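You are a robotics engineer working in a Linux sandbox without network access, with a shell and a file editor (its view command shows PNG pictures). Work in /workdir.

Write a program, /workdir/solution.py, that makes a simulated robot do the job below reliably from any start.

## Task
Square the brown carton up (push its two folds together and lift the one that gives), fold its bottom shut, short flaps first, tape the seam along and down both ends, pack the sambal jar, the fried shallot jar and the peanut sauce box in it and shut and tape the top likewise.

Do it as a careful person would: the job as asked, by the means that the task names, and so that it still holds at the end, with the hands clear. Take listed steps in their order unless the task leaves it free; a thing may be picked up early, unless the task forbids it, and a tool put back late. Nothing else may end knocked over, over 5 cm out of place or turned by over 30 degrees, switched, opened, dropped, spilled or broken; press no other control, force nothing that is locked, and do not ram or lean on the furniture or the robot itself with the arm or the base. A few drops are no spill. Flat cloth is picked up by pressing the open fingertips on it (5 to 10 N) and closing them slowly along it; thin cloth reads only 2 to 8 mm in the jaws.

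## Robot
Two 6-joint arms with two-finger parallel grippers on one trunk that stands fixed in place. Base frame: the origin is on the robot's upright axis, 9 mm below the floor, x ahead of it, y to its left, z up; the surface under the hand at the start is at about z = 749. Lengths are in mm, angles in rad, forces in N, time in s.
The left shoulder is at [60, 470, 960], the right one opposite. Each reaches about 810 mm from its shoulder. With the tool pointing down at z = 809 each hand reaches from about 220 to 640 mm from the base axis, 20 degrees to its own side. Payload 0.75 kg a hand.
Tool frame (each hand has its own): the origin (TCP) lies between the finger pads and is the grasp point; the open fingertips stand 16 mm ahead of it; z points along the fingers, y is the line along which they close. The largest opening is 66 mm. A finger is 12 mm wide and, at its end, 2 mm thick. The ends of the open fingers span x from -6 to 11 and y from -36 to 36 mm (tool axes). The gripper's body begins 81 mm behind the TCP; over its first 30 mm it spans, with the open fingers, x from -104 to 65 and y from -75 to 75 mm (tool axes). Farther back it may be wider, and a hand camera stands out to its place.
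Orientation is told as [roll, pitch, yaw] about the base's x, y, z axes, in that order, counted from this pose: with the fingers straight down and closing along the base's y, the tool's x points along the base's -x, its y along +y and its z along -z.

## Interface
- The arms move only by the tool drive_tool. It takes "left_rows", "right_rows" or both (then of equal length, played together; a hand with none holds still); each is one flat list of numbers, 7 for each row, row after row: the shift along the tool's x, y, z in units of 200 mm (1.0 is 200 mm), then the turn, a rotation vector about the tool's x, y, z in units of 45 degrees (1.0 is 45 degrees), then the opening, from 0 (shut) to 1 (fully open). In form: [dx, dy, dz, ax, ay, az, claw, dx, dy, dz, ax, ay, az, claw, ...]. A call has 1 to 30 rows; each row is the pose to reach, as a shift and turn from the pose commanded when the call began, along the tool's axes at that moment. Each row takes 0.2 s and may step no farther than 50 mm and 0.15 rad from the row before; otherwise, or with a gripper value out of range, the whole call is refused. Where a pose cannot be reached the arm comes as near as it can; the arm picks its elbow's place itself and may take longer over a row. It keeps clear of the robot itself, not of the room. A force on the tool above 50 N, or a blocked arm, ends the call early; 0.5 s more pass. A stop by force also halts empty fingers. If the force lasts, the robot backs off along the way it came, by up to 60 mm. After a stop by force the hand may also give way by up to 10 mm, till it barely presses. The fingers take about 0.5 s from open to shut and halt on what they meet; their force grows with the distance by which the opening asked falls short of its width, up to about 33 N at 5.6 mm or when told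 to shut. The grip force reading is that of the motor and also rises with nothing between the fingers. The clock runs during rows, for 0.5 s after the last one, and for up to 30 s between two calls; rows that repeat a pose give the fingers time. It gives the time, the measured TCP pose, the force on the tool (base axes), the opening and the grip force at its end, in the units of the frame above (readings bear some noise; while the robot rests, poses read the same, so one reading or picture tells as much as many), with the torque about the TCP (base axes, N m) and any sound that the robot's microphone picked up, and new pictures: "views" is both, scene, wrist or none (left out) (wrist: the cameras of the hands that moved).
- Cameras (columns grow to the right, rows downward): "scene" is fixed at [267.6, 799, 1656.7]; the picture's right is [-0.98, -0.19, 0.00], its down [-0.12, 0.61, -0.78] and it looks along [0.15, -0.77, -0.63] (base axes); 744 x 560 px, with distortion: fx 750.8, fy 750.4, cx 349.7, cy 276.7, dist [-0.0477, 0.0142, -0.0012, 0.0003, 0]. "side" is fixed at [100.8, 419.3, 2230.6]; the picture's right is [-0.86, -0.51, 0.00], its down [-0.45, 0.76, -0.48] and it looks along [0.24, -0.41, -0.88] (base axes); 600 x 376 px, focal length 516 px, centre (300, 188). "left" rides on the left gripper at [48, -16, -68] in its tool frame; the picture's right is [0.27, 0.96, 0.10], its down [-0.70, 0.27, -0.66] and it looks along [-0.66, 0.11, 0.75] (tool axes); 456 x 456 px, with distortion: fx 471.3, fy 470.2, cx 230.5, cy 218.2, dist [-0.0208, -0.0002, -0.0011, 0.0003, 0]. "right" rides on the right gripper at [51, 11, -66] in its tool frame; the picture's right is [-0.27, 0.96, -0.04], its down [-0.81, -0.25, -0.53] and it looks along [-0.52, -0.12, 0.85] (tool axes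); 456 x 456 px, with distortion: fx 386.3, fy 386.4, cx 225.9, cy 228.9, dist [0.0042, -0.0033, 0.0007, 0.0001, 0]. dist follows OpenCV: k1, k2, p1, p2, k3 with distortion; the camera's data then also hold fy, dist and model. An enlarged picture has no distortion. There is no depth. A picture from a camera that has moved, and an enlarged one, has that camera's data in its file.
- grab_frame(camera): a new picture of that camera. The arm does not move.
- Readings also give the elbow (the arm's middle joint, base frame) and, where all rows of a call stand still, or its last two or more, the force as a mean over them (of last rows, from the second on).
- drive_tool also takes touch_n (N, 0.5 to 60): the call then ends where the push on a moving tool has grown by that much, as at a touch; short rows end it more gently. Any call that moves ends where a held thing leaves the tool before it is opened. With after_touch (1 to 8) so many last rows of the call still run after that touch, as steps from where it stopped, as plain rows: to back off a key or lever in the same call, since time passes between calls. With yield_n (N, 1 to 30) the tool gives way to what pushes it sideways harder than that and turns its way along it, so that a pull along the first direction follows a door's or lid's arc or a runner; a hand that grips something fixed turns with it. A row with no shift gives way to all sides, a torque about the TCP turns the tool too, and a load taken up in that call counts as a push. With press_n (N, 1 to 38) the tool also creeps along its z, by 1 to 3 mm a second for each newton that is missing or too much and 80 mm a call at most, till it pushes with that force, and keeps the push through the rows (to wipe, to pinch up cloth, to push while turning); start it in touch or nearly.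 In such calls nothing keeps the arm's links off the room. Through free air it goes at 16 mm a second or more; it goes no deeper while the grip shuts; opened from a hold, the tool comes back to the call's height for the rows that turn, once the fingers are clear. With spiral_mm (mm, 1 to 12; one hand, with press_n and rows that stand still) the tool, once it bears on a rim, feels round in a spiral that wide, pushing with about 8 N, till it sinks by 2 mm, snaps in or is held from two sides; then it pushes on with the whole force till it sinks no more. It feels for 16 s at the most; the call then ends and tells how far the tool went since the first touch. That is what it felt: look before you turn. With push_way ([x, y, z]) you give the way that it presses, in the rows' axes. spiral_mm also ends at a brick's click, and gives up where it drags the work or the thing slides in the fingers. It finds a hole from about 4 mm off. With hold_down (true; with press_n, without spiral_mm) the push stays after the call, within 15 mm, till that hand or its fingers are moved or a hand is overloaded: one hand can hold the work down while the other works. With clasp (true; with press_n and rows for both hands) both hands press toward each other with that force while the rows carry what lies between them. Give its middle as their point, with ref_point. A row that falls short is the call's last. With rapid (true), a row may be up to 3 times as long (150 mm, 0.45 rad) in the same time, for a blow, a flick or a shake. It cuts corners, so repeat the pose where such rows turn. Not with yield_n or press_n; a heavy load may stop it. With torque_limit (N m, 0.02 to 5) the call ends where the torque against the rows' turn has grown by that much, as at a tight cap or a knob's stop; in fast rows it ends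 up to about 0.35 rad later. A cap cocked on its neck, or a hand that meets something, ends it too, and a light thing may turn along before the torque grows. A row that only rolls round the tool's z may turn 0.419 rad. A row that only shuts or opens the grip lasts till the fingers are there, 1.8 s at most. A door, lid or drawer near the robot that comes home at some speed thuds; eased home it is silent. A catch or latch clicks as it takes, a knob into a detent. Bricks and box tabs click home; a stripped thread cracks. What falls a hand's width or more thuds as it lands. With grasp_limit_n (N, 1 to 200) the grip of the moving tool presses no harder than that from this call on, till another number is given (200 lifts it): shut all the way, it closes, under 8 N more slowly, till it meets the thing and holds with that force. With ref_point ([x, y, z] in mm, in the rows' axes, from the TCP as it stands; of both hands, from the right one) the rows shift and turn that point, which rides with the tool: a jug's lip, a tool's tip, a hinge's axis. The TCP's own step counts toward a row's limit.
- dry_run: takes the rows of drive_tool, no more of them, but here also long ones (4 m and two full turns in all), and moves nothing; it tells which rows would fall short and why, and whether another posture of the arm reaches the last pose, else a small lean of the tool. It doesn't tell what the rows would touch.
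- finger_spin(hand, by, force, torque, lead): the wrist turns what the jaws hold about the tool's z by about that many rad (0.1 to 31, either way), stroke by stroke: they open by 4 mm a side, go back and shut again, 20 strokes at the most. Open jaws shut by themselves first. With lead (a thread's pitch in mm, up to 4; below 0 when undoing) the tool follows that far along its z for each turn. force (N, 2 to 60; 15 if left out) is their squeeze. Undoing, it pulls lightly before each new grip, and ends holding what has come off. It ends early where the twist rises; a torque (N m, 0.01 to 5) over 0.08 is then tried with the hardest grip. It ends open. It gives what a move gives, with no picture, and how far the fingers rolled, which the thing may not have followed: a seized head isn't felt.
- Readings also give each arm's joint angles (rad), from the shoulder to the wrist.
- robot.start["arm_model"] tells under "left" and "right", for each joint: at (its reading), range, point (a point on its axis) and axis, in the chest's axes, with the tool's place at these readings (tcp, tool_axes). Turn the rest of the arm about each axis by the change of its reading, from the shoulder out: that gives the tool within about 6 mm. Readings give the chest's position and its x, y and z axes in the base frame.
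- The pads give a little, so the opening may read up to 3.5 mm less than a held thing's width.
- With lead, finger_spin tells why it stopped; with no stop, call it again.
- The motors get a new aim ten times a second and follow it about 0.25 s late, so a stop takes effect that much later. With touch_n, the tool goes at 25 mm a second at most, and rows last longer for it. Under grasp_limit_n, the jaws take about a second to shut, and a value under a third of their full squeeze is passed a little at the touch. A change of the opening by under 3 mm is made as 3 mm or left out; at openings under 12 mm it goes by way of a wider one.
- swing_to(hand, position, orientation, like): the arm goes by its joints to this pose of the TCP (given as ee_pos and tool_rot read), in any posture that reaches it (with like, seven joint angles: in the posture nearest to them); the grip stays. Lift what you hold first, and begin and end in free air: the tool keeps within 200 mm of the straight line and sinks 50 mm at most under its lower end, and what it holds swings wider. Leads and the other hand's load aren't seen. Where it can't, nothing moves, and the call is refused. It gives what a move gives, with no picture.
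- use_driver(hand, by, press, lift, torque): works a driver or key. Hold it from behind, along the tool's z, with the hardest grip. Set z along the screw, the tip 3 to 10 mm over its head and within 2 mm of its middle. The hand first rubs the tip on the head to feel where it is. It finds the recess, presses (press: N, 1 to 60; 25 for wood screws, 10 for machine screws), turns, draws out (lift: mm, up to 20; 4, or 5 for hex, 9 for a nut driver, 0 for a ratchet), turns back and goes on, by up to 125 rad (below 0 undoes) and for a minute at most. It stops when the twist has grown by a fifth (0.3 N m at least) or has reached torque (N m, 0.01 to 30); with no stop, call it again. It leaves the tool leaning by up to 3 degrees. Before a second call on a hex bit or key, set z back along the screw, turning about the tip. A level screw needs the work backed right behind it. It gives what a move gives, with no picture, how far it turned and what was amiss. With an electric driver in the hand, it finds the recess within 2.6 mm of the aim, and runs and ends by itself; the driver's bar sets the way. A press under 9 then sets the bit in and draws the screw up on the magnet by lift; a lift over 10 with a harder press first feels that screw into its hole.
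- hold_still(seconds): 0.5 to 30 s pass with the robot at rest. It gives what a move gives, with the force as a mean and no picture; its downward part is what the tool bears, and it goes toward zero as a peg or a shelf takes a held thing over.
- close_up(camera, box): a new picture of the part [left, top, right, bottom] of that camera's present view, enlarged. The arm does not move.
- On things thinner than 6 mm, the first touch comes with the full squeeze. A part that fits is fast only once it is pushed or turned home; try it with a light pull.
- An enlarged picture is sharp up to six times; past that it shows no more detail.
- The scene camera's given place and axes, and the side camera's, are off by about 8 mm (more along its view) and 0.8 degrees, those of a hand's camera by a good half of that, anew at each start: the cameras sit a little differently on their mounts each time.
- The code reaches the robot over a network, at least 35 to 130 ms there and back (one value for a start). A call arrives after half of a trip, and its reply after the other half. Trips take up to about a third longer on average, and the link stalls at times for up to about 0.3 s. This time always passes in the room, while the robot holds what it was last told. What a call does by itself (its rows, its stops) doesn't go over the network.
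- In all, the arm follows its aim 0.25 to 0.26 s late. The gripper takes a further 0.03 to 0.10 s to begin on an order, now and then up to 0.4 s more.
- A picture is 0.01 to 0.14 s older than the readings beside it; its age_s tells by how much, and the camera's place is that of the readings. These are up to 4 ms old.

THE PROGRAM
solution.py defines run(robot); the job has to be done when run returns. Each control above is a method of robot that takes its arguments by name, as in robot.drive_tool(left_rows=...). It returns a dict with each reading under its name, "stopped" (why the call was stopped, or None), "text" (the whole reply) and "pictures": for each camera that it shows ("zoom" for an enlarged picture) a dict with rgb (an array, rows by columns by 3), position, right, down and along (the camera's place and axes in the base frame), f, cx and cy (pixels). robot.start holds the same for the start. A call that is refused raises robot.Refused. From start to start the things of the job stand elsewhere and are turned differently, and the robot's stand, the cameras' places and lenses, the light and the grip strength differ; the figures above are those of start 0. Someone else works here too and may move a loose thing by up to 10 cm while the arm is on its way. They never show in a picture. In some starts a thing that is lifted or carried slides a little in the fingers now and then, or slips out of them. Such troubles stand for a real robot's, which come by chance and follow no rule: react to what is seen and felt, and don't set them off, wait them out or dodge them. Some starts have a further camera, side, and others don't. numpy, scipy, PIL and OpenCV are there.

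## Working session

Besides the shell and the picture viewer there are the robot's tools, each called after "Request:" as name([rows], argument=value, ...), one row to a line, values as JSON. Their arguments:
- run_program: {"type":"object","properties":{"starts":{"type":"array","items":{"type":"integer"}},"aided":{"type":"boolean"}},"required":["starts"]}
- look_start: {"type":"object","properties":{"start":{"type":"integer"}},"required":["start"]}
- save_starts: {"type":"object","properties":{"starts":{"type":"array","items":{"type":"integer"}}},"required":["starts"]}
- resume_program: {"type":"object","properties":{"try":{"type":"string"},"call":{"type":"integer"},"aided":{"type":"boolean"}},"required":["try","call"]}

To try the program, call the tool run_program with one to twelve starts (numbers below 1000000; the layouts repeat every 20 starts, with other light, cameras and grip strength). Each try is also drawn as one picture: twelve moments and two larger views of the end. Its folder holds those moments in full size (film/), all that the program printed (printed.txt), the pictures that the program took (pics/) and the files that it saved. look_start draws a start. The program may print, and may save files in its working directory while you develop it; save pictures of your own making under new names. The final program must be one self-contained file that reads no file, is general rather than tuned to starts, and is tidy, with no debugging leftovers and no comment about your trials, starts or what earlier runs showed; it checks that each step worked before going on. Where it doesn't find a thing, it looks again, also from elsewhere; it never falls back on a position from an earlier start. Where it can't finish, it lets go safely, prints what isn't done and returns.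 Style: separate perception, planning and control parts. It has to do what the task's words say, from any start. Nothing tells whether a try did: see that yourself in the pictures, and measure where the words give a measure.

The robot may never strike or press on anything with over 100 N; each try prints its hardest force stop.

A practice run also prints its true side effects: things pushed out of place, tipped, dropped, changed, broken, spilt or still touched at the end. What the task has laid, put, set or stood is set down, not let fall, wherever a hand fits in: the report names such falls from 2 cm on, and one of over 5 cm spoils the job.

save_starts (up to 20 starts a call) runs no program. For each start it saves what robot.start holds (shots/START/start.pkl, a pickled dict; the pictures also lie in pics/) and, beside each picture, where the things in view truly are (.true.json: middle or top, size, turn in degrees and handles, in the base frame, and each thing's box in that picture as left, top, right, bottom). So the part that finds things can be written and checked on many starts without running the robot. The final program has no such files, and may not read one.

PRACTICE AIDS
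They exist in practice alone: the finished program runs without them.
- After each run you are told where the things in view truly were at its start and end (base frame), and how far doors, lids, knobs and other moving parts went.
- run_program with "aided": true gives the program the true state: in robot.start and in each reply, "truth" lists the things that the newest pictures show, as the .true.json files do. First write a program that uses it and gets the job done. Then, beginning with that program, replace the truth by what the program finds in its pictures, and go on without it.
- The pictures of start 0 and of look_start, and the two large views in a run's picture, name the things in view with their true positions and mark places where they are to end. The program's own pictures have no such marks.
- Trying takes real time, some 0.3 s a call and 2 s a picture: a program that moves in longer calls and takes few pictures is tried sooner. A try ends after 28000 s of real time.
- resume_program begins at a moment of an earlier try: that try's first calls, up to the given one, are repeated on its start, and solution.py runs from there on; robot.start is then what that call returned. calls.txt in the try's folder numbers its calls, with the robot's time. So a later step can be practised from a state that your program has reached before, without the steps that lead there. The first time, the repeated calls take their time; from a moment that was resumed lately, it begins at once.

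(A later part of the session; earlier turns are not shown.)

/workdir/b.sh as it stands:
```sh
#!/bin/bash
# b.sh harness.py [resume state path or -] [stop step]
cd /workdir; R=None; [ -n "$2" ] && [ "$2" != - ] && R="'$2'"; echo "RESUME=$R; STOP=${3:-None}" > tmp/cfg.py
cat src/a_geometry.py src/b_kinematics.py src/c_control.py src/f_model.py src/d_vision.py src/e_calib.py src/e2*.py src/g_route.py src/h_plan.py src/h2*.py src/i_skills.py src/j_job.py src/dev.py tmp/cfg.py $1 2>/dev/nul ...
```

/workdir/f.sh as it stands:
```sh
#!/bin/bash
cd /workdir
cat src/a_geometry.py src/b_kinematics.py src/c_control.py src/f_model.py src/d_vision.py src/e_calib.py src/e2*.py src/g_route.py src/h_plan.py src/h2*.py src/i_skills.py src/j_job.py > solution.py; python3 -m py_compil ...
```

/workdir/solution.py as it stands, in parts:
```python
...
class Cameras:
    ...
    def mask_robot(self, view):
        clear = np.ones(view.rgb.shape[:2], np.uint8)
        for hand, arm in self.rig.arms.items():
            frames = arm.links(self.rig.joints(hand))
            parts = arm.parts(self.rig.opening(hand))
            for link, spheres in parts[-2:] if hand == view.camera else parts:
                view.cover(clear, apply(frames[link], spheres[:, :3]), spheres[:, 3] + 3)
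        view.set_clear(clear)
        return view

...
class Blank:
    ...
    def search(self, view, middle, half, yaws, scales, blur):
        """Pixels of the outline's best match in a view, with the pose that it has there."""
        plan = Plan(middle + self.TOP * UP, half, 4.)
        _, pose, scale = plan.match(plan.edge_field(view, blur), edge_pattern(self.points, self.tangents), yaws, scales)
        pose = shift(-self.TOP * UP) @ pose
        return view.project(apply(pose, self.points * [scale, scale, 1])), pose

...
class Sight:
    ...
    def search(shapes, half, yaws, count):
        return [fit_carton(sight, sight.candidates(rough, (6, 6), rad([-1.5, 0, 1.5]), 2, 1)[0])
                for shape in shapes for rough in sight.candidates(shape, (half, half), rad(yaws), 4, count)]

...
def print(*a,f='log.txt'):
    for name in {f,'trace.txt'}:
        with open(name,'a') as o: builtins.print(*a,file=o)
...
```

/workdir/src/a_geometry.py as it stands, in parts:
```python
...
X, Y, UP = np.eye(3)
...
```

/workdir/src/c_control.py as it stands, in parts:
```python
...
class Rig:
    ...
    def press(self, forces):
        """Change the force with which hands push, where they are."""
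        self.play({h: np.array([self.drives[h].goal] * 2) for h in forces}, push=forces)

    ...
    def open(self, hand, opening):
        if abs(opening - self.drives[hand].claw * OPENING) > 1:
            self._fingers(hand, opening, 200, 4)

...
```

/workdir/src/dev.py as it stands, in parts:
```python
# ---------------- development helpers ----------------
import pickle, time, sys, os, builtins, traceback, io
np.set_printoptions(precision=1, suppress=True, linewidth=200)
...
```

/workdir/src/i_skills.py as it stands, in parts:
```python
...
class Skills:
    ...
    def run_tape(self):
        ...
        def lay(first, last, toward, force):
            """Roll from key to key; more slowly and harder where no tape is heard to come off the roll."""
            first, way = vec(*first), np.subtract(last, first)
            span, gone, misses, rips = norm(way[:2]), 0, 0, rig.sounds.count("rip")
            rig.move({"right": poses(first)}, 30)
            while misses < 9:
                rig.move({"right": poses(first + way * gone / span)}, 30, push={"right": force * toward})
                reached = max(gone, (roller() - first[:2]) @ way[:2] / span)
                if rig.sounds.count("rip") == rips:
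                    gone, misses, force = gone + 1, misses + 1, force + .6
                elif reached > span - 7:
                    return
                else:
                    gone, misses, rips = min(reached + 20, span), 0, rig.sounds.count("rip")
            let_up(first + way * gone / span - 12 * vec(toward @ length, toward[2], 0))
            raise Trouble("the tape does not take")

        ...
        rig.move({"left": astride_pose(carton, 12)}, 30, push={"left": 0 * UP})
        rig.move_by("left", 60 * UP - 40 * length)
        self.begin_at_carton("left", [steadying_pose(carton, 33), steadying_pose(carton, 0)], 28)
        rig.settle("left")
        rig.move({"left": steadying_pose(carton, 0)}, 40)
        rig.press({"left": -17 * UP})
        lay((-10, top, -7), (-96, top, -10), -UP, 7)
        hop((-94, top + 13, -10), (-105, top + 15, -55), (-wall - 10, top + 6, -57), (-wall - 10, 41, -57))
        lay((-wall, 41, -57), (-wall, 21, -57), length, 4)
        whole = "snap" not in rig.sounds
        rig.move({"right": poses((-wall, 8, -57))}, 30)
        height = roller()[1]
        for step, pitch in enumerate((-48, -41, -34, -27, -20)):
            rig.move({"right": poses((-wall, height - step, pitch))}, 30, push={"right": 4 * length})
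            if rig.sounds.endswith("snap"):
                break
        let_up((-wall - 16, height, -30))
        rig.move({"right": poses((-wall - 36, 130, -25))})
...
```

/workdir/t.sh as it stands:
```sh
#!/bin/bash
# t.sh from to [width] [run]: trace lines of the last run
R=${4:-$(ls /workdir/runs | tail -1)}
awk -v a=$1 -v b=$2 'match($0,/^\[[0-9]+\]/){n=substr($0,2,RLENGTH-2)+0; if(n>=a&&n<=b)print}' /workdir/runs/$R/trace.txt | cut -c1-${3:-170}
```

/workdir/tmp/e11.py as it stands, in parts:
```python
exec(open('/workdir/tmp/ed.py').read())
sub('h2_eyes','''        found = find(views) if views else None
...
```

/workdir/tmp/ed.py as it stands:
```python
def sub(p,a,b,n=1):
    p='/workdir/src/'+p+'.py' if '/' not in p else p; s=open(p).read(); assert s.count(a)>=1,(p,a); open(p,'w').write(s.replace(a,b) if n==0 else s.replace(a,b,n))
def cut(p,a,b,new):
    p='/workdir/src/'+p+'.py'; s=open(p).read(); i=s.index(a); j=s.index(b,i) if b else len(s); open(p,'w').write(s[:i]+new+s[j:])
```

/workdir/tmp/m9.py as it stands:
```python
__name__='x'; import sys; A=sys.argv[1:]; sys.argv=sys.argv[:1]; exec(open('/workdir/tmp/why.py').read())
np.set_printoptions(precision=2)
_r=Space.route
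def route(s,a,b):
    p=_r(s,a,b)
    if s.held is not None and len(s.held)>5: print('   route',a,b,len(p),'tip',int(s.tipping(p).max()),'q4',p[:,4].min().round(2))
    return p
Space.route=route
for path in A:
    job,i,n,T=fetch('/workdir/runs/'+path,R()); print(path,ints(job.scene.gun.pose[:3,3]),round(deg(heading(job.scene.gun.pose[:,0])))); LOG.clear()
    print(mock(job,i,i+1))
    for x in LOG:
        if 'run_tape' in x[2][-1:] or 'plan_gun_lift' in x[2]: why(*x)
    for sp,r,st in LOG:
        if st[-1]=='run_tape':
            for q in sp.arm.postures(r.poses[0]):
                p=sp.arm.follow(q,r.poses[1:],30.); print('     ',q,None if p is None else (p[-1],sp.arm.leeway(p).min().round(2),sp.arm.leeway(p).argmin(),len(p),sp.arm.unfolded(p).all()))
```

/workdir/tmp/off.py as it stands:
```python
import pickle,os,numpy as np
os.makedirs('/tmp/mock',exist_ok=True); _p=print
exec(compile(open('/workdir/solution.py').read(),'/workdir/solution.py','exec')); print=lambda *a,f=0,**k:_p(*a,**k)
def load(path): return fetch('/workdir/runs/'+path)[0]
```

```bash
cd /workdir && cat tmp/a3.py; for r in 080_start102 080_start103 080_start115 080_start108; do echo == $r; grep -E "run_ta:28(3[5-9]|4)" runs/$r/trace.txt | grep '|r' | sed -E 's/ t0.*f\([0-9,]*\)//; s/run_ta:28//; s/ o[0-9]+ / /; s/ rigid\([-0-9,]*\)//' | cut -c1-150 | head -12; done
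```

```text
exec(open('/workdir/tmp/t2.py').read())
d=fetch(sorted(glob.glob(f'/workdir/runs/{sys.argv[1]}/see*_carton.pkl'))[int(sys.argv[2]) if len(sys.argv)>2 else -1]); K=tcart(d)
W0=Wire.seen; Wire.seen=lambda s,*a:np.zeros(len(s.points),bool)
sheet([crop(v,[K],380) for v in d['views']],4); print(tape_contrast(d['views'],K).round(2).tolist())
== 080_start102
[358] 35 C(408,-62,855) y-63 |r e(-3,1,0) p(0,0,0) tw0 F22 true(-116,-4,32) tw(-1,2) 
[359] 35 C(408,-62,855) y-63 |r e(13,-7,0) p(2,-4,0) tw8 F22 true(-116,3,16) tw(-9,1) 
[360] 35 C(408,-62,855) y-63 |r e(13,-7,1) p(2,-4,0) tw16 F22 true(-117,5,12) tw(-17,2) rip
[361] 37 C(408,-62,855) y-63 |r e(10,-5,1) p(2,-4,0) tw21 F22 true(-118,8,-20) tw(-24,3) 
[362] 40 C(410,-65,855) y-63 |r e(-1,-1,1) p(2,-4,0) tw21 F22 true(-116,0,-19) tw(-23,2) 
[363] 40 C(410,-65,855) y-63 |r e(-4,1,3) p(2,-4,0) tw22 F22 true(-120,1,-17) tw(-24,3) snap
[364] 43 C(410,-65,855) y-63 |r e(-2,0,-3) p(0,0,0) tw22 F22 true(-136,1,-22) tw(-24,2) 
[365] 44 C(410,-65,855) y-63 |r e(1,0,-5) p(0,0,0) tw20 F21 true(-145,0,115) tw(-21,2) 
[728] 35 C(407,-60,785) y-64 |r e(-4,2,2) p(0,0,0) tw0 F22 true(-116,-1,34) tw(-1,3) 
[729] 35 C(407,-60,785) y-64 |r e(11,-6,1) p(2,-4,0) tw6 F22 true(-116,4,20) tw(-8,3) 
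[730] 35 C(407,-60,785) y-64 |r e(11,-6,3) p(2,-4,0) tw14 F22 true(-117,4,17) tw(-16,3) rip
[731] 37 C(407,-60,785) y-64 |r e(11,-4,3) p(2,-4,0) tw20 F22 true(-116,7,-14) tw(-21,3) rip, snap, rip
== 080_start103
[438] 35 C(410,-65,865) y-64 |r e(-1,2,-1) p(0,0,0) tw0 F24 true(-116,-1,34) tw(-1,4) 
[439] 35 C(410,-65,865) y-64 |r e(12,-5,2) p(2,-4,0) tw7 F25 true(-116,4,23) tw(-8,4) 
[440] 35 C(410,-65,865) y-64 |r e(12,-6,2) p(2,-4,0) tw14 F24 true(-119,4,18) tw(-16,4) 
[441] 35 C(413,-69,865) y-63 |r e(13,-7,3) p(2,-5,0) tw20 F24 true(-117,6,20) tw(-21,4) rip
[442] 35 C(423,-79,865) y-58 |r e(14,-7,-1) p(2,-5,0) tw20 F24 true(-117,7,10) tw(-21,4) rip
[443] 37 C(424,-80,865) y-58 |r e(14,-7,0) p(2,-5,0) tw20 F24 true(-118,8,-1) tw(-21,4) 
[444] 40 C(424,-80,865) y-58 |r e(12,-6,-2) p(2,-4,0) tw20 F24 true(-120,9,-3) tw(-22,4) 
[445] 40 C(424,-80,865) y-58 |r e(10,-5,-2) p(2,-4,0) tw20 F24 true(-118,8,-2) tw(-21,4) snap
[446] 43 C(424,-80,865) y-58 |r e(4,-2,-4) p(0,0,0) tw17 F24 true(-133,4,-2) tw(-18,4) 
[447] 43 C(424,-80,865) y-58 |r e(4,-2,-3) p(0,0,0) tw17 F24 true(-141,5,-4) tw(-17,4) 
[448] 44 C(424,-80,865) y-58 |r e(0,0,-3) p(0,0,0) tw15 F24 true(-163,5,118) tw(-16,4) 
[855] 35 C(411,-63,796) y-64 |r e(-3,1,1) p(0,0,0) tw0 F24 true(-118,-7,34) tw(-2,1) 
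== 080_start115
[383] 35 C(413,-62,861) y-63 |r e(-3,1,-1) p(0,0,0) tw0 F20 true(-116,0,37) tw(-1,0) 
[384] 35 C(413,-62,861) y-63 |r e(8,-5,-1) p(2,-4,0) tw5 F19 true(-118,3,25) tw(-6,0) rip
[385] 35 C(413,-62,861) y-63 |r e(8,-6,-4) p(2,-4,0) tw11 F20 true(-116,2,2) tw(-11,0) rip
[386] 37 C(413,-62,861) y-63 |r e(7,-4,0) p(2,-4,0) tw15 F21 true(-117,3,-8) tw(-16,0) 
[387] 40 C(413,-62,861) y-63 |r e(-2,0,2) p(2,-4,0) tw17 F20 true(-117,2,-10) tw(-18,1) 
[388] 40 C(413,-62,861) y-63 |r e(-4,1,0) p(2,-4,0) tw18 F20 true(-118,2,-11) tw(-18,1) snap
[389] 43 C(413,-62,861) y-63 |r e(0,-1,-4) p(0,0,0) tw18 F20 true(-129,1,-13) tw(-18,0) 
[390] 44 C(413,-62,861) y-63 |r e(-1,0,-4) p(0,0,0) tw18 F20 true(-151,1,120) tw(-19,1) 
[692] 35 C(413,-58,792) y-64 |r e(-3,2,2) p(0,0,0) tw0 F20 true(-117,2,40) tw(-1,1) 
[693] 35 C(413,-58,792) y-64 |r e(8,-5,2) p(2,-4,0) tw5 F20 true(-118,5,29) tw(-6,1) rip
[694] 35 C(413,-58,792) y-64 |r e(8,-3,2) p(2,-4,0) tw9 F20 true(-117,5,9) tw(-10,0) 
[695] 35 C(413,-58,792) y-64 |r e(8,-3,3) p(2,-4,0) tw14 F20 true(-118,7,7) tw(-15,1) rip
== 080_start108
[371] 35 C(408,-55,867) y-63 |r e(-2,1,2) p(0,0,0) tw0 F33 true(-116,-2,42) tw(0,4) 
[372] 35 C(408,-55,867) y-63 |r e(0,-1,2) p(2,-4,0) tw0 F33 true(-116,0,40) tw(-1,4) rip
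[373] 35 C(408,-55,867) y-63 |r e(0,-2,2) p(2,-4,0) tw1 F33 true(-115,1,19) tw(-2,5) rip
[374] 37 C(408,-55,867) y-63 |r e(1,-1,1) p(2,-4,0) tw1 F32 true(-118,3,3) tw(-4,5) rip
[375] 40 C(408,-55,867) y-63 |r e(1,-4,0) p(2,-4,0) tw2 F32 true(-116,3,6) tw(-4,5) 
[376] 40 C(408,-55,867) y-63 |r e(1,-2,0) p(2,-4,0) tw3 F33 true(-118,4,5) tw(-5,5) snap
[377] 43 C(408,-55,867) y-63 |r e(4,-3,-2) p(0,0,0) tw3 F33 true(-131,5,6) tw(-6,5) 
[378] 44 C(408,-55,867) y-63 |r e(3,-2,-6) p(0,0,0) tw3 F33 true(-152,5,121) tw(-5,5) 
[700] 35 C(406,-55,798) y-64 |r e(-2,-1,-1) p(0,0,0) tw0 F33 true(-117,-1,36) tw(-1,0) 
[701] 35 C(406,-55,798) y-64 |r e(-1,-2,0) p(2,-4,0) tw0 F33 true(-116,-1,36) tw(-2,0) rip
[702] 35 C(406,-55,798) y-64 |r e(0,-2,-3) p(2,-4,0) tw1 F33 true(-117,0,12) tw(-4,0) rip
[703] 37 C(406,-55,798) y-64 |r e(1,-1,1) p(2,-4,0) tw1 F34 true(-116,1,3) tw(-3,0) rip
```

```bash
cd /workdir && ./t.sh 326 331 120 081_start106; ./t.sh 343 361 200 081_start106 | sed -E 's/ t0.*f\([0-9,]*\)//; s/run_ta:28//; s/ o[0-9]+ / /; s/ rigid\([-0-9,]*\)//'; python3 tmp/a3.py 081_start106; ls tmp/*.png | head -0; grep -n "def sheet" -A6 tmp/t2.py
```

```text
[326] run_ta:2832 C(411,-63,850) y-64 t0 s0 f(90,90,90,90) |l e(0,1,1) p(0,0,0) o66 rigid(16,-3,68) true(14,-1,62) tw(-1
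[327] run_ta:2833 C(411,-63,850) y-64 t0 s0 f(90,90,90,90) |l e(-1,2,0) p(0,0,0) o28 rigid(16,-3,68) true(14,-1,62) tw(-
[328] run_ta:2833 C(411,-63,850) y-64 t0 s0 f(90,90,90,90) |l e(1,0,-1) p(0,0,0) o28 rigid(16,-3,68) true(15,1,62) tw(-1
[329] run_ta:2835 C(411,-63,850) y-64 t0 s0 f(90,90,90,90) |l e(1,0,0) p(0,0,0) o28 rigid(16,-3,68) true(15,1,62) tw(-1,
[330] run_ta:2836 C(411,-63,850) y-64 t0 s0 f(90,90,90,90) |l e(0,-1,-1) p(0,0,-17) o28 rigid(16,-3,67) true(15,1,62) tw
[331] run_ta:2837 C(411,-63,850) y-64 t0 s0 f(90,90,90,90) |r e(3,-3,2) p(0,0,-7) o22 tw0 F22 rigid(-6,-2,67) true(-5,0,
[343] 39 C(411,-63,850) y-64 |r e(-1,0,1) p(0,0,0) tw0 F23 true(-116,-4,40) tw(-1,1) 
[344] 39 C(411,-63,850) y-64 |r e(15,-7,2) p(2,-4,0) tw7 F23 true(-117,4,24) tw(-8,1) 
[345] 39 C(411,-63,850) y-64 |r e(15,-8,3) p(2,-4,0) tw15 F23 true(-117,3,21) tw(-16,1) 
[346] 39 C(415,-68,850) y-63 |r e(15,-9,3) p(2,-5,0) tw20 F23 true(-119,7,22) tw(-22,2) rip
[347] 39 C(425,-78,850) y-59 |r e(16,-9,1) p(2,-5,0) tw20 F22 true(-117,9,14) tw(-22,2) 
[348] 39 C(425,-79,850) y-59 |r e(16,-9,-2) p(3,-5,0) tw20 F23 true(-117,9,12) tw(-22,2) 
[349] 39 C(426,-79,850) y-59 |r e(16,-9,-3) p(3,-6,0) tw20 F23 true(-118,8,9) tw(-22,1) 
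[350] 39 C(433,-84,850) y-57 |r e(23,-13,-3) p(3,-6,0) tw20 F23 true(-118,10,11) tw(-21,1) 
[351] 39 C(433,-85,850) y-56 |r e(23,-13,-3) p(3,-7,0) tw20 F23 true(-118,11,9) tw(-21,1) rip
[352] 41 C(435,-86,850) y-56 |r e(23,-14,-3) p(3,-7,0) tw20 F23 true(-118,12,1) tw(-22,2) 
[353] 44 C(435,-86,850) y-56 |r e(23,-13,-2) p(2,-4,0) tw20 F23 true(-118,12,3) tw(-21,2) 
[354] 44 C(435,-86,850) y-56 |r e(20,-12,-2) p(2,-4,0) tw20 F23 true(-120,12,3) tw(-21,2) 
[355] 44 C(435,-86,850) y-56 |r e(18,-11,-2) p(2,-4,0) tw20 F23 true(-123,12,1) tw(-21,2) 
[356] 44 C(435,-86,850) y-56 |r e(15,-9,-2) p(2,-4,0) tw19 F23 true(-128,13,-1) tw(-21,2) 
[357] 44 C(435,-86,850) y-56 |r e(12,-7,2) p(2,-4,0) tw19 F23 true(-130,13,1) tw(-21,2) 
[358] 47 C(435,-86,850) y-56 |r e(0,0,-4) p(0,0,0) tw15 F24 true(-150,8,2) tw(-16,2) 
[359] 47 C(435,-86,850) y-56 |r e(0,1,-3) p(0,0,0) tw15 F23 true(-165,10,-2) tw(-17,2) 
[360] 48 C(435,-86,850) y-56 |r e(0,0,-5) p(0,0,0) tw11 F23 true(-167,10,122) tw(-12,2) snap
[361] tape_s:2751 C(435,-86,850) y-56 |r e(134,290,135) p(0,0,0) tw0 F23 true(144,-21,73) tw(-2,7) 
[0.8799999952316284, 0.9100000262260437, 0.8899999856948853, 0.8500000238418579, 0.7599999904632568, 0.699999988079071, 0.8899999856948853, 1.4500000476837158, 1.3700000047683716, 0.8600000143051147, 1.0800000429153442, 1.059999942779541, 1.0399999618530273, -0.0, -0.0, -0.0]
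13:def sheet(ims,cols,name='/workdir/tmp/v.png'):
14-    ims=ims+[0*ims[0]]*(-len(ims)%cols); cv2.imwrite(name,np.vstack([np.hstack(ims[i:i+cols]) for i in range(0,len(ims),cols)]))
15-def tcart(d):
16-    K=d['true']; K=replace(K,pose=d['off']@K.pose); b=K.base(d['scene'].table)
17-    return Carton.lying(b,K.skew) if K.pose[2,2]<.7 else Carton(b@shift(0,0,50 if K.pose[2,3]-b[2,3]<80 else Carton.RIM),K.flaps,K.skew)
18-def planpic(V,z,corner,boxes,cell=3.):
19-    plan=Plan(vec(500,-150,z),(350,800),cell); st=np.array([np.where(v.shows(plan.points)[...,None],plan.draw(v,v.rgb).astype(float),np.nan) for v in V])
```

View /workdir/tmp/v.png

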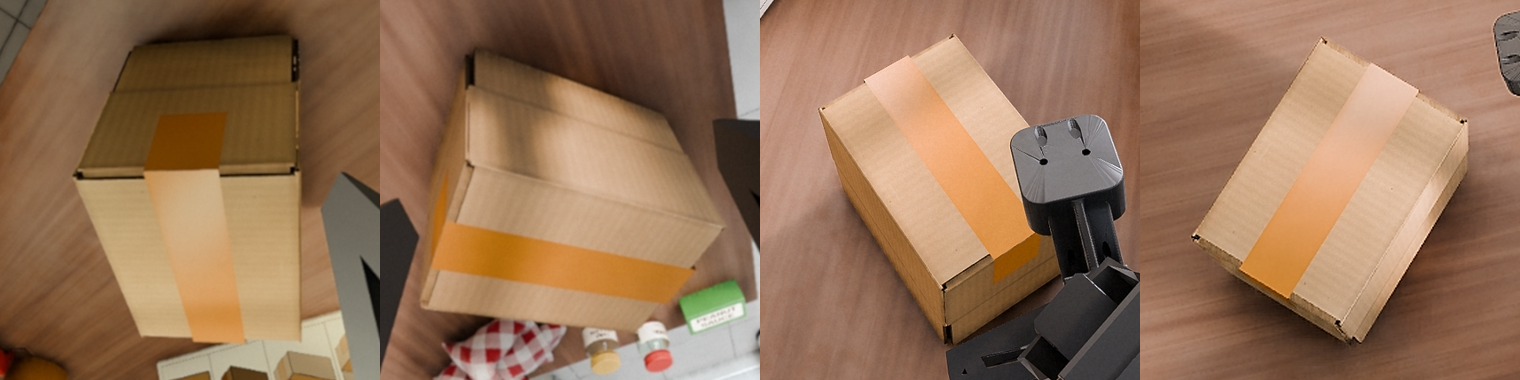

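```bash
cd /workdir && cat > tmp/e1.py <<'E'
exec(open('/workdir/tmp/ed.py').read())
sub('i_skills','''                    gone, misses, force = gone + 1, misses + 1, force + .6
''','''                    gone, misses, force = min(gone + (4 if gone > misses else 1), span + 9), misses + 1, force + .6
''')
sub('i_skills','''        lay((-wall, 41, -57), (-wall, 21, -57), length, 4)
''','''        rig.press({"left": -17 * UP - 3.5 * length})
        lay((-wall, 41, -57), (-wall, 21, -57), length, 4)
''')
E
python3 tmp/e1.py; ls runs/080_start103/state*; ./b.sh exp/real.py 080_start106/state253.pkl 6; python3 tmp/m9.py 080_start106/state253.pkl | grep -x ok
```

```text
runs/080_start103/state0.pkl
runs/080_start103/state137.pkl
runs/080_start103/state208.pkl
runs/080_start103/state239.pkl
runs/080_start103/state314.pkl
runs/080_start103/state376.pkl
runs/080_start103/state469.pkl
runs/080_start103/state490.pkl
runs/080_start103/state546.pkl
runs/080_start103/state574.pkl
runs/080_start103/state62.pkl
runs/080_start103/state654.pkl
runs/080_start103/state680.pkl
runs/080_start103/state709.pkl
runs/080_start103/state763.pkl
runs/080_start103/state884.pkl
runs/080_start103/state91.pkl
runs/080_start103/state928.pkl
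ok
```

Request:
resume_program(try="080_start106", call=253, aided=true)

```text
start 106: the program ran to its end; ended at 713 s after 123 calls; force stops 0; side effects: none; picture: runs/082_start106/film.png
truly, at the start (base frame, mm): brown carton middle [421.0, -303.0, 733.0], turned -120.0 degrees; sambal jar middle [389.0, 61.0, 768.0], turned -95.0 degrees; brown carton inside top [384.0, -282.0, 805.0], turned -120.0 degrees; fried shallot jar middle [373.0, -49.0, 768.0], turned -75.0 degrees; peanut sauce box middle [512.0, -50.0, 751.0], turned 99.0 degrees; brown carton left bottom flap middle [366.0, -237.0, 739.0], turned to 0.0 degrees (shut 90.0, open 0.0); brown carton left wall middle [436.0, -277.0, 739.0], turned to 2.0 degrees (shut 90.0, open 0.0); brown carton back wall middle [350.0, -424.0, 742.0], turned to 178.0 degrees (shut 90.0, open 0.0); brown carton front bottom flap middle [348.0, -261.0, 733.0], turned to 0.0 degrees (shut 90.0, open 0.0); brown carton left top flap middle [505.0, -317.0, 739.0], turned to 0.0 degrees (shut 90.0, open 0.0); brown carton front top flap middle [493.0, -345.0, 733.0], turned to 0.0 degrees (shut 90.0, open 0.0); brown carton back bottom flap middle [278.0, -382.0, 742.0], turned to 0.0 degrees (shut 90.0, open 0.0); brown carton back top flap middle [423.0, -466.0, 742.0], turned to 0.0 degrees (shut 90.0, open 0.0); carton leaflet middle [737.0, -420.0, 864.0], turned -116.0 degrees
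truly, at the end (base frame, mm): brown carton middle [363.0, -117.0, 850.0], turned -59.0 degrees; sambal jar middle [501.0, 296.0, 768.0], turned -64.0 degrees; brown carton inside top [424.0, -79.0, 892.0], turned -59.0 degrees; fried shallot jar middle [562.0, 234.0, 768.0], turned -35.0 degrees; peanut sauce box middle [392.0, 299.0, 751.0], turned 169.0 degrees; brown carton left bottom flap middle [390.0, -23.0, 894.0], turned to 89.9 degrees (shut 90.0, open 0.0); brown carton right bottom flap middle [459.0, -136.0, 894.0], turned to 89.9 degrees (shut 90.0, open 0.0); brown carton front bottom flap middle [394.0, -98.0, 898.0], turned to 90.2 degrees (shut 90.0, open 0.0); brown carton left wall middle [372.0, 8.0, 850.0], turned to 89.9 degrees (shut 90.0, open 0.0); brown carton right wall middle [478.0, -166.0, 850.0], turned to 89.9 degrees (shut 90.0, open 0.0); brown carton back bottom flap middle [455.0, -61.0, 898.0], turned to 90.2 degrees (shut 90.0, open 0.0); brown carton back wall middle [486.0, -42.0, 850.0], turned to 90.1 degrees (shut 90.0, open 0.0); brown carton left top flap middle [372.0, 8.0, 770.0], turned to 0.0 degrees (shut 90.0, open 0.0); brown carton front top flap middle [363.0, -117.0, 766.0], turned to 0.3 degrees (shut 90.0, open 0.0); brown carton right top flap middle [477.0, -166.0, 770.0], turned to -0.0 degrees (shut 90.0, open 0.0); brown carton back top flap middle [486.0, -42.0, 766.0], turned to 0.2 degrees (shut 90.0, open 0.0)
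truly, parts that move: brown carton left bottom flap turns from 90 (shut) to 0 (open) degrees: 0 at the start, 0 to 90 on the way, 89.9 at the end; brown carton left wall turns from 90 (shut) to 0 (open) degrees: 2 at the start, 2 to 89.9 on the way, 89.9 at the end; brown carton back wall turns from 90 (shut) to 0 (open) degrees: 178 at the start, 90.1 to 178 on the way, 90.1 at the end; brown carton front bottom flap turns from 90 (shut) to 0 (open) degrees: 0 at the start, 0 to 90.3 on the way, 90.2 at the end; brown carton left top flap turns from 90 (shut) to 0 (open) degrees: 0 at the start, 0 to 0 on the way, 0 at the end; brown carton front top flap turns from 90 (shut) to 0 (open) degrees: 0 at the start, 0 to 0.3 on the way, 0.3 at the end; brown carton back bottom flap turns from 90 (shut) to 0 (open) degrees: 0 at the start, 0 to 90.3 on the way, 90.2 at the end; brown carton back top flap turns from 90 (shut) to 0 (open) degrees: 0 at the start, 0 to 0.3 on the way, 0.2 at the end
```

```bash
cd /workdir && R=$(ls runs | tail -1); cat runs/$R/log.txt; grep -E "run_ta:28(39|4|5)" runs/$R/trace.txt | sed -E 's/ t0.*f\([0-9,]*\)//; s/run_ta:28//; s/ o[0-9]+ / /; s/ rigid\([-0-9,]*\)//' | cut -c1-150
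```

```text
  !! 323 ['heard: rip, rip']
253-376 tape 273s C(425,-79,850) y-59 t0 s0 f(90,90,90,90)  rips 16 snaps 1
[342] 39 C(409,-64,850) y-64 |l e(-1,-1,-1) p(-2,3,-17) true(-126,-5,37) tw(-1,3) 
[343] 40 C(409,-64,850) y-64 |r e(-1,0,-1) p(0,0,0) tw0 F23 true(-118,-2,37) tw(-2,3) 
[344] 40 C(409,-64,850) y-64 |r e(14,-7,1) p(2,-4,0) tw6 F23 true(-117,4,24) tw(-8,3) 
[345] 40 C(409,-64,850) y-64 |r e(14,-8,2) p(2,-4,0) tw14 F23 true(-116,5,21) tw(-15,4) 
[346] 40 C(411,-66,850) y-63 |r e(15,-8,3) p(2,-5,0) tw21 F23 true(-117,4,22) tw(-22,3) rip
[347] 40 C(422,-77,850) y-60 |r e(15,-8,-1) p(2,-5,0) tw21 F23 true(-119,7,12) tw(-22,3) 
[348] 40 C(424,-79,850) y-59 |r e(15,-8,-1) p(3,-5,0) tw21 F23 true(-118,7,9) tw(-22,3) rip
[349] 42 C(424,-79,850) y-59 |r e(15,-8,-2) p(3,-5,0) tw21 F23 true(-118,8,0) tw(-22,4) 
[350] 45 C(425,-79,850) y-59 |r e(15,-9,-2) p(2,-4,0) tw21 F23 true(-117,8,1) tw(-22,3) 
[351] 45 C(425,-79,850) y-59 |r e(12,-7,-2) p(2,-4,0) tw21 F23 true(-119,8,0) tw(-22,3) 
[352] 45 C(425,-79,850) y-59 |r e(10,-7,-2) p(2,-4,0) tw21 F23 true(-123,8,-1) tw(-22,4) snap
[353] 48 C(425,-79,850) y-59 |r e(-1,-1,-3) p(0,0,0) tw17 F23 true(-141,2,3) tw(-19,4) 
[354] 48 C(425,-79,850) y-59 |r e(-1,-1,-1) p(0,0,0) tw17 F23 true(-150,4,1) tw(-18,4) 
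[355] 49 C(425,-79,850) y-59 |r e(-1,0,-4) p(0,0,0) tw15 F23 true(-166,4,120) tw(-17,3) 
```

```bash
cd /workdir && nproc; ./b.sh exp/real.py; cat tmp/states.txt | tr ' ' '\n' | grep . | RETRY=1 OMP_NUM_THREADS=1 xargs -P 4 -n 5 python3 tmp/why.py 2 | cut -c1-60; ./f.sh; python3 - <<'E'
import ast,re,collections
s=open('/workdir/solution.py').read(); t=ast.parse(s)
words=collections.Counter(re.findall(r'[A-Za-z_]\w*',re.sub(r'""".*?"""','',re.sub(r'#.*','',s),flags=re.S)))
names=set()
for n in ast.walk(t):
    if isinstance(n,(ast.FunctionDef,ast.ClassDef)): names.add(n.name)
    elif isinstance(n,ast.Name) and isinstance(n.ctx,ast.Store): names.add(n.id)
    elif isinstance(n,ast.Attribute) and isinstance(n.ctx,ast.Store): names.add(n.attr)
    elif isinstance(n,ast.alias): names.add(n.asname or n.name)
print('once:',[n for n in names if words[n]<2])
for f in ast.walk(t):
    if isinstance(f,ast.FunctionDef):
        st={n.id for n in ast.walk(f) if isinstance(n,ast.Name) and isinstance(n.ctx,ast.Store)}|{a.arg for a in f.args.args}; ld={n.id for n in ast.walk(f) if isinstance(n,ast.Name) and isinstance(n.ctx,ast.Load)}
        if st-ld-{'_','self','cls'}: print(f.name,st-ld-{'_','self','cls'})
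print(max(map(len,s.split('\n'))),len(s.split('\n')), [l for l in s.split('\n') if re.search(r'\bopen\(|pickle|imwrite|truth|print\(',l) and 'rig.open' not in l])
E
sed -n 1,45p solution.py
```

```text
2
062_start25/state61.pkl ok [('samb', '(404,-53)', -88), ('fr
070_start6/state59.pkl ok [('pean', '(408,15)', -178), ('sam
070_start27/state61.pkl ok [('pean', '(408,15)', -178), ('sa
062_start28/state62.pkl ok [('samb', '(404,-53)', -88), ('fr
062_start29/state57.pkl ok [('samb', '(404,-68)', -88), ('fr
070_start20/state60.pkl ok [('pean', '(408,15)', -178), ('sa
056_start1/state58.pkl ok [('samb', '(404,-53)', -88), ('fri
056_start2/state60.pkl ok [('samb', '(404,-53)', -88), ('fri
067_start43/state60.pkl ok [('samb', '(404,-53)', -88), ('fr
070_start4/state59.pkl ok [('pean', '(408,15)', -178), ('sam
067_start15/state59.pkl ok [('samb', '(404,-53)', -88), ('fr
067_start56/state60.pkl ok [('samb', '(404,-53)', -88), ('fr
070_start17/state61.pkl ok [('pean', '(408,15)', -178), ('sa
070_start18/state60.pkl ok [('pean', '(408,15)', -178), ('sa
070_start19/state61.pkl ok [('pean', '(408,15)', -178), ('sa
067_start10/state62.pkl ok [('samb', '(404,-53)', -88), ('fr
070_start31/state59.pkl ok [('pean', '(408,15)', -178), ('sa
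070_start32/state61.pkl ok [('pean', '(408,0)', -178), ('sam
070_start13/state59.pkl ok [('pean', '(408,15)', -178), ('sa
062_start34/state60.pkl ok [('samb', '(404,-53)', -88), ('fr
once: ['run', 'deg']
start_strip {'grasp'}
138 3035 ['    def open(self, hand, opening):', '        self.open(hand, opening)', '                print(f"Trying to {name}: {trouble}")', '        print("Done: the carton is packed and taped shut.")', '        print(f"Giving up, as {trouble}. Not done: {\', \'.join(name for name, _, _ in steps)}.")']
"""Erects a flat carton, tapes its bottom, packs two jars and a box in it, and shuts and tapes its top.

The parts, in order: geometry, kinematics, control, models of the things, perception, planning,
skills and the job, which checks each step and tries it again where it did not work.
"""

import collections
import contextlib
import copy
import functools
import itertools
from dataclasses import dataclass, field, replace

import cv2
import numpy as np
from scipy.spatial.transform import Rotation

# ======================================================================================
# Geometry. Lengths are in mm, angles in rad, poses are 4 x 4 matrices in the base frame.
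# ======================================================================================

X, Y, UP = np.eye(3)
HANDS = ("left", "right")
OTHER = {"left": "right", "right": "left"}
rad, deg = np.radians, np.degrees


class Trouble(Exception):
    """A step cannot be planned or did not work."""


class OutOfReach(Trouble):
    """A hand cannot get to where it should."""


def require(condition, complaint, kind=Trouble):
    if not condition:
        raise kind(complaint)


def vec(*values):
    return np.array(values, float)


def norm(v):
```

```bash
cd /workdir && sed -i 's/^rad, deg = np.radians, np.degrees/rad = np.radians/' src/a_geometry.py && sed -i 's/^import pickle, time, sys, os, builtins, traceback, io/import pickle, time, sys, os, builtins, traceback, io\ndeg=np.degrees/' src/dev.py && ./b.sh exp/real.py && python3 tmp/why.py 2 070_start20/state60.pkl | cut -c1-40 && ./f.sh && cp solution.py old/final_083.py && rm -rf old/src_ctx15b && cp -r src old/src_ctx15b; grep -c "" solution.py; tail -3 solution.py
```

```text
070_start20/state60.pkl ok [('pean', '(4
3034
        with contextlib.suppress(Trouble, robot.Refused):
            job.skills.back_off()
            job.stand_clear()
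```

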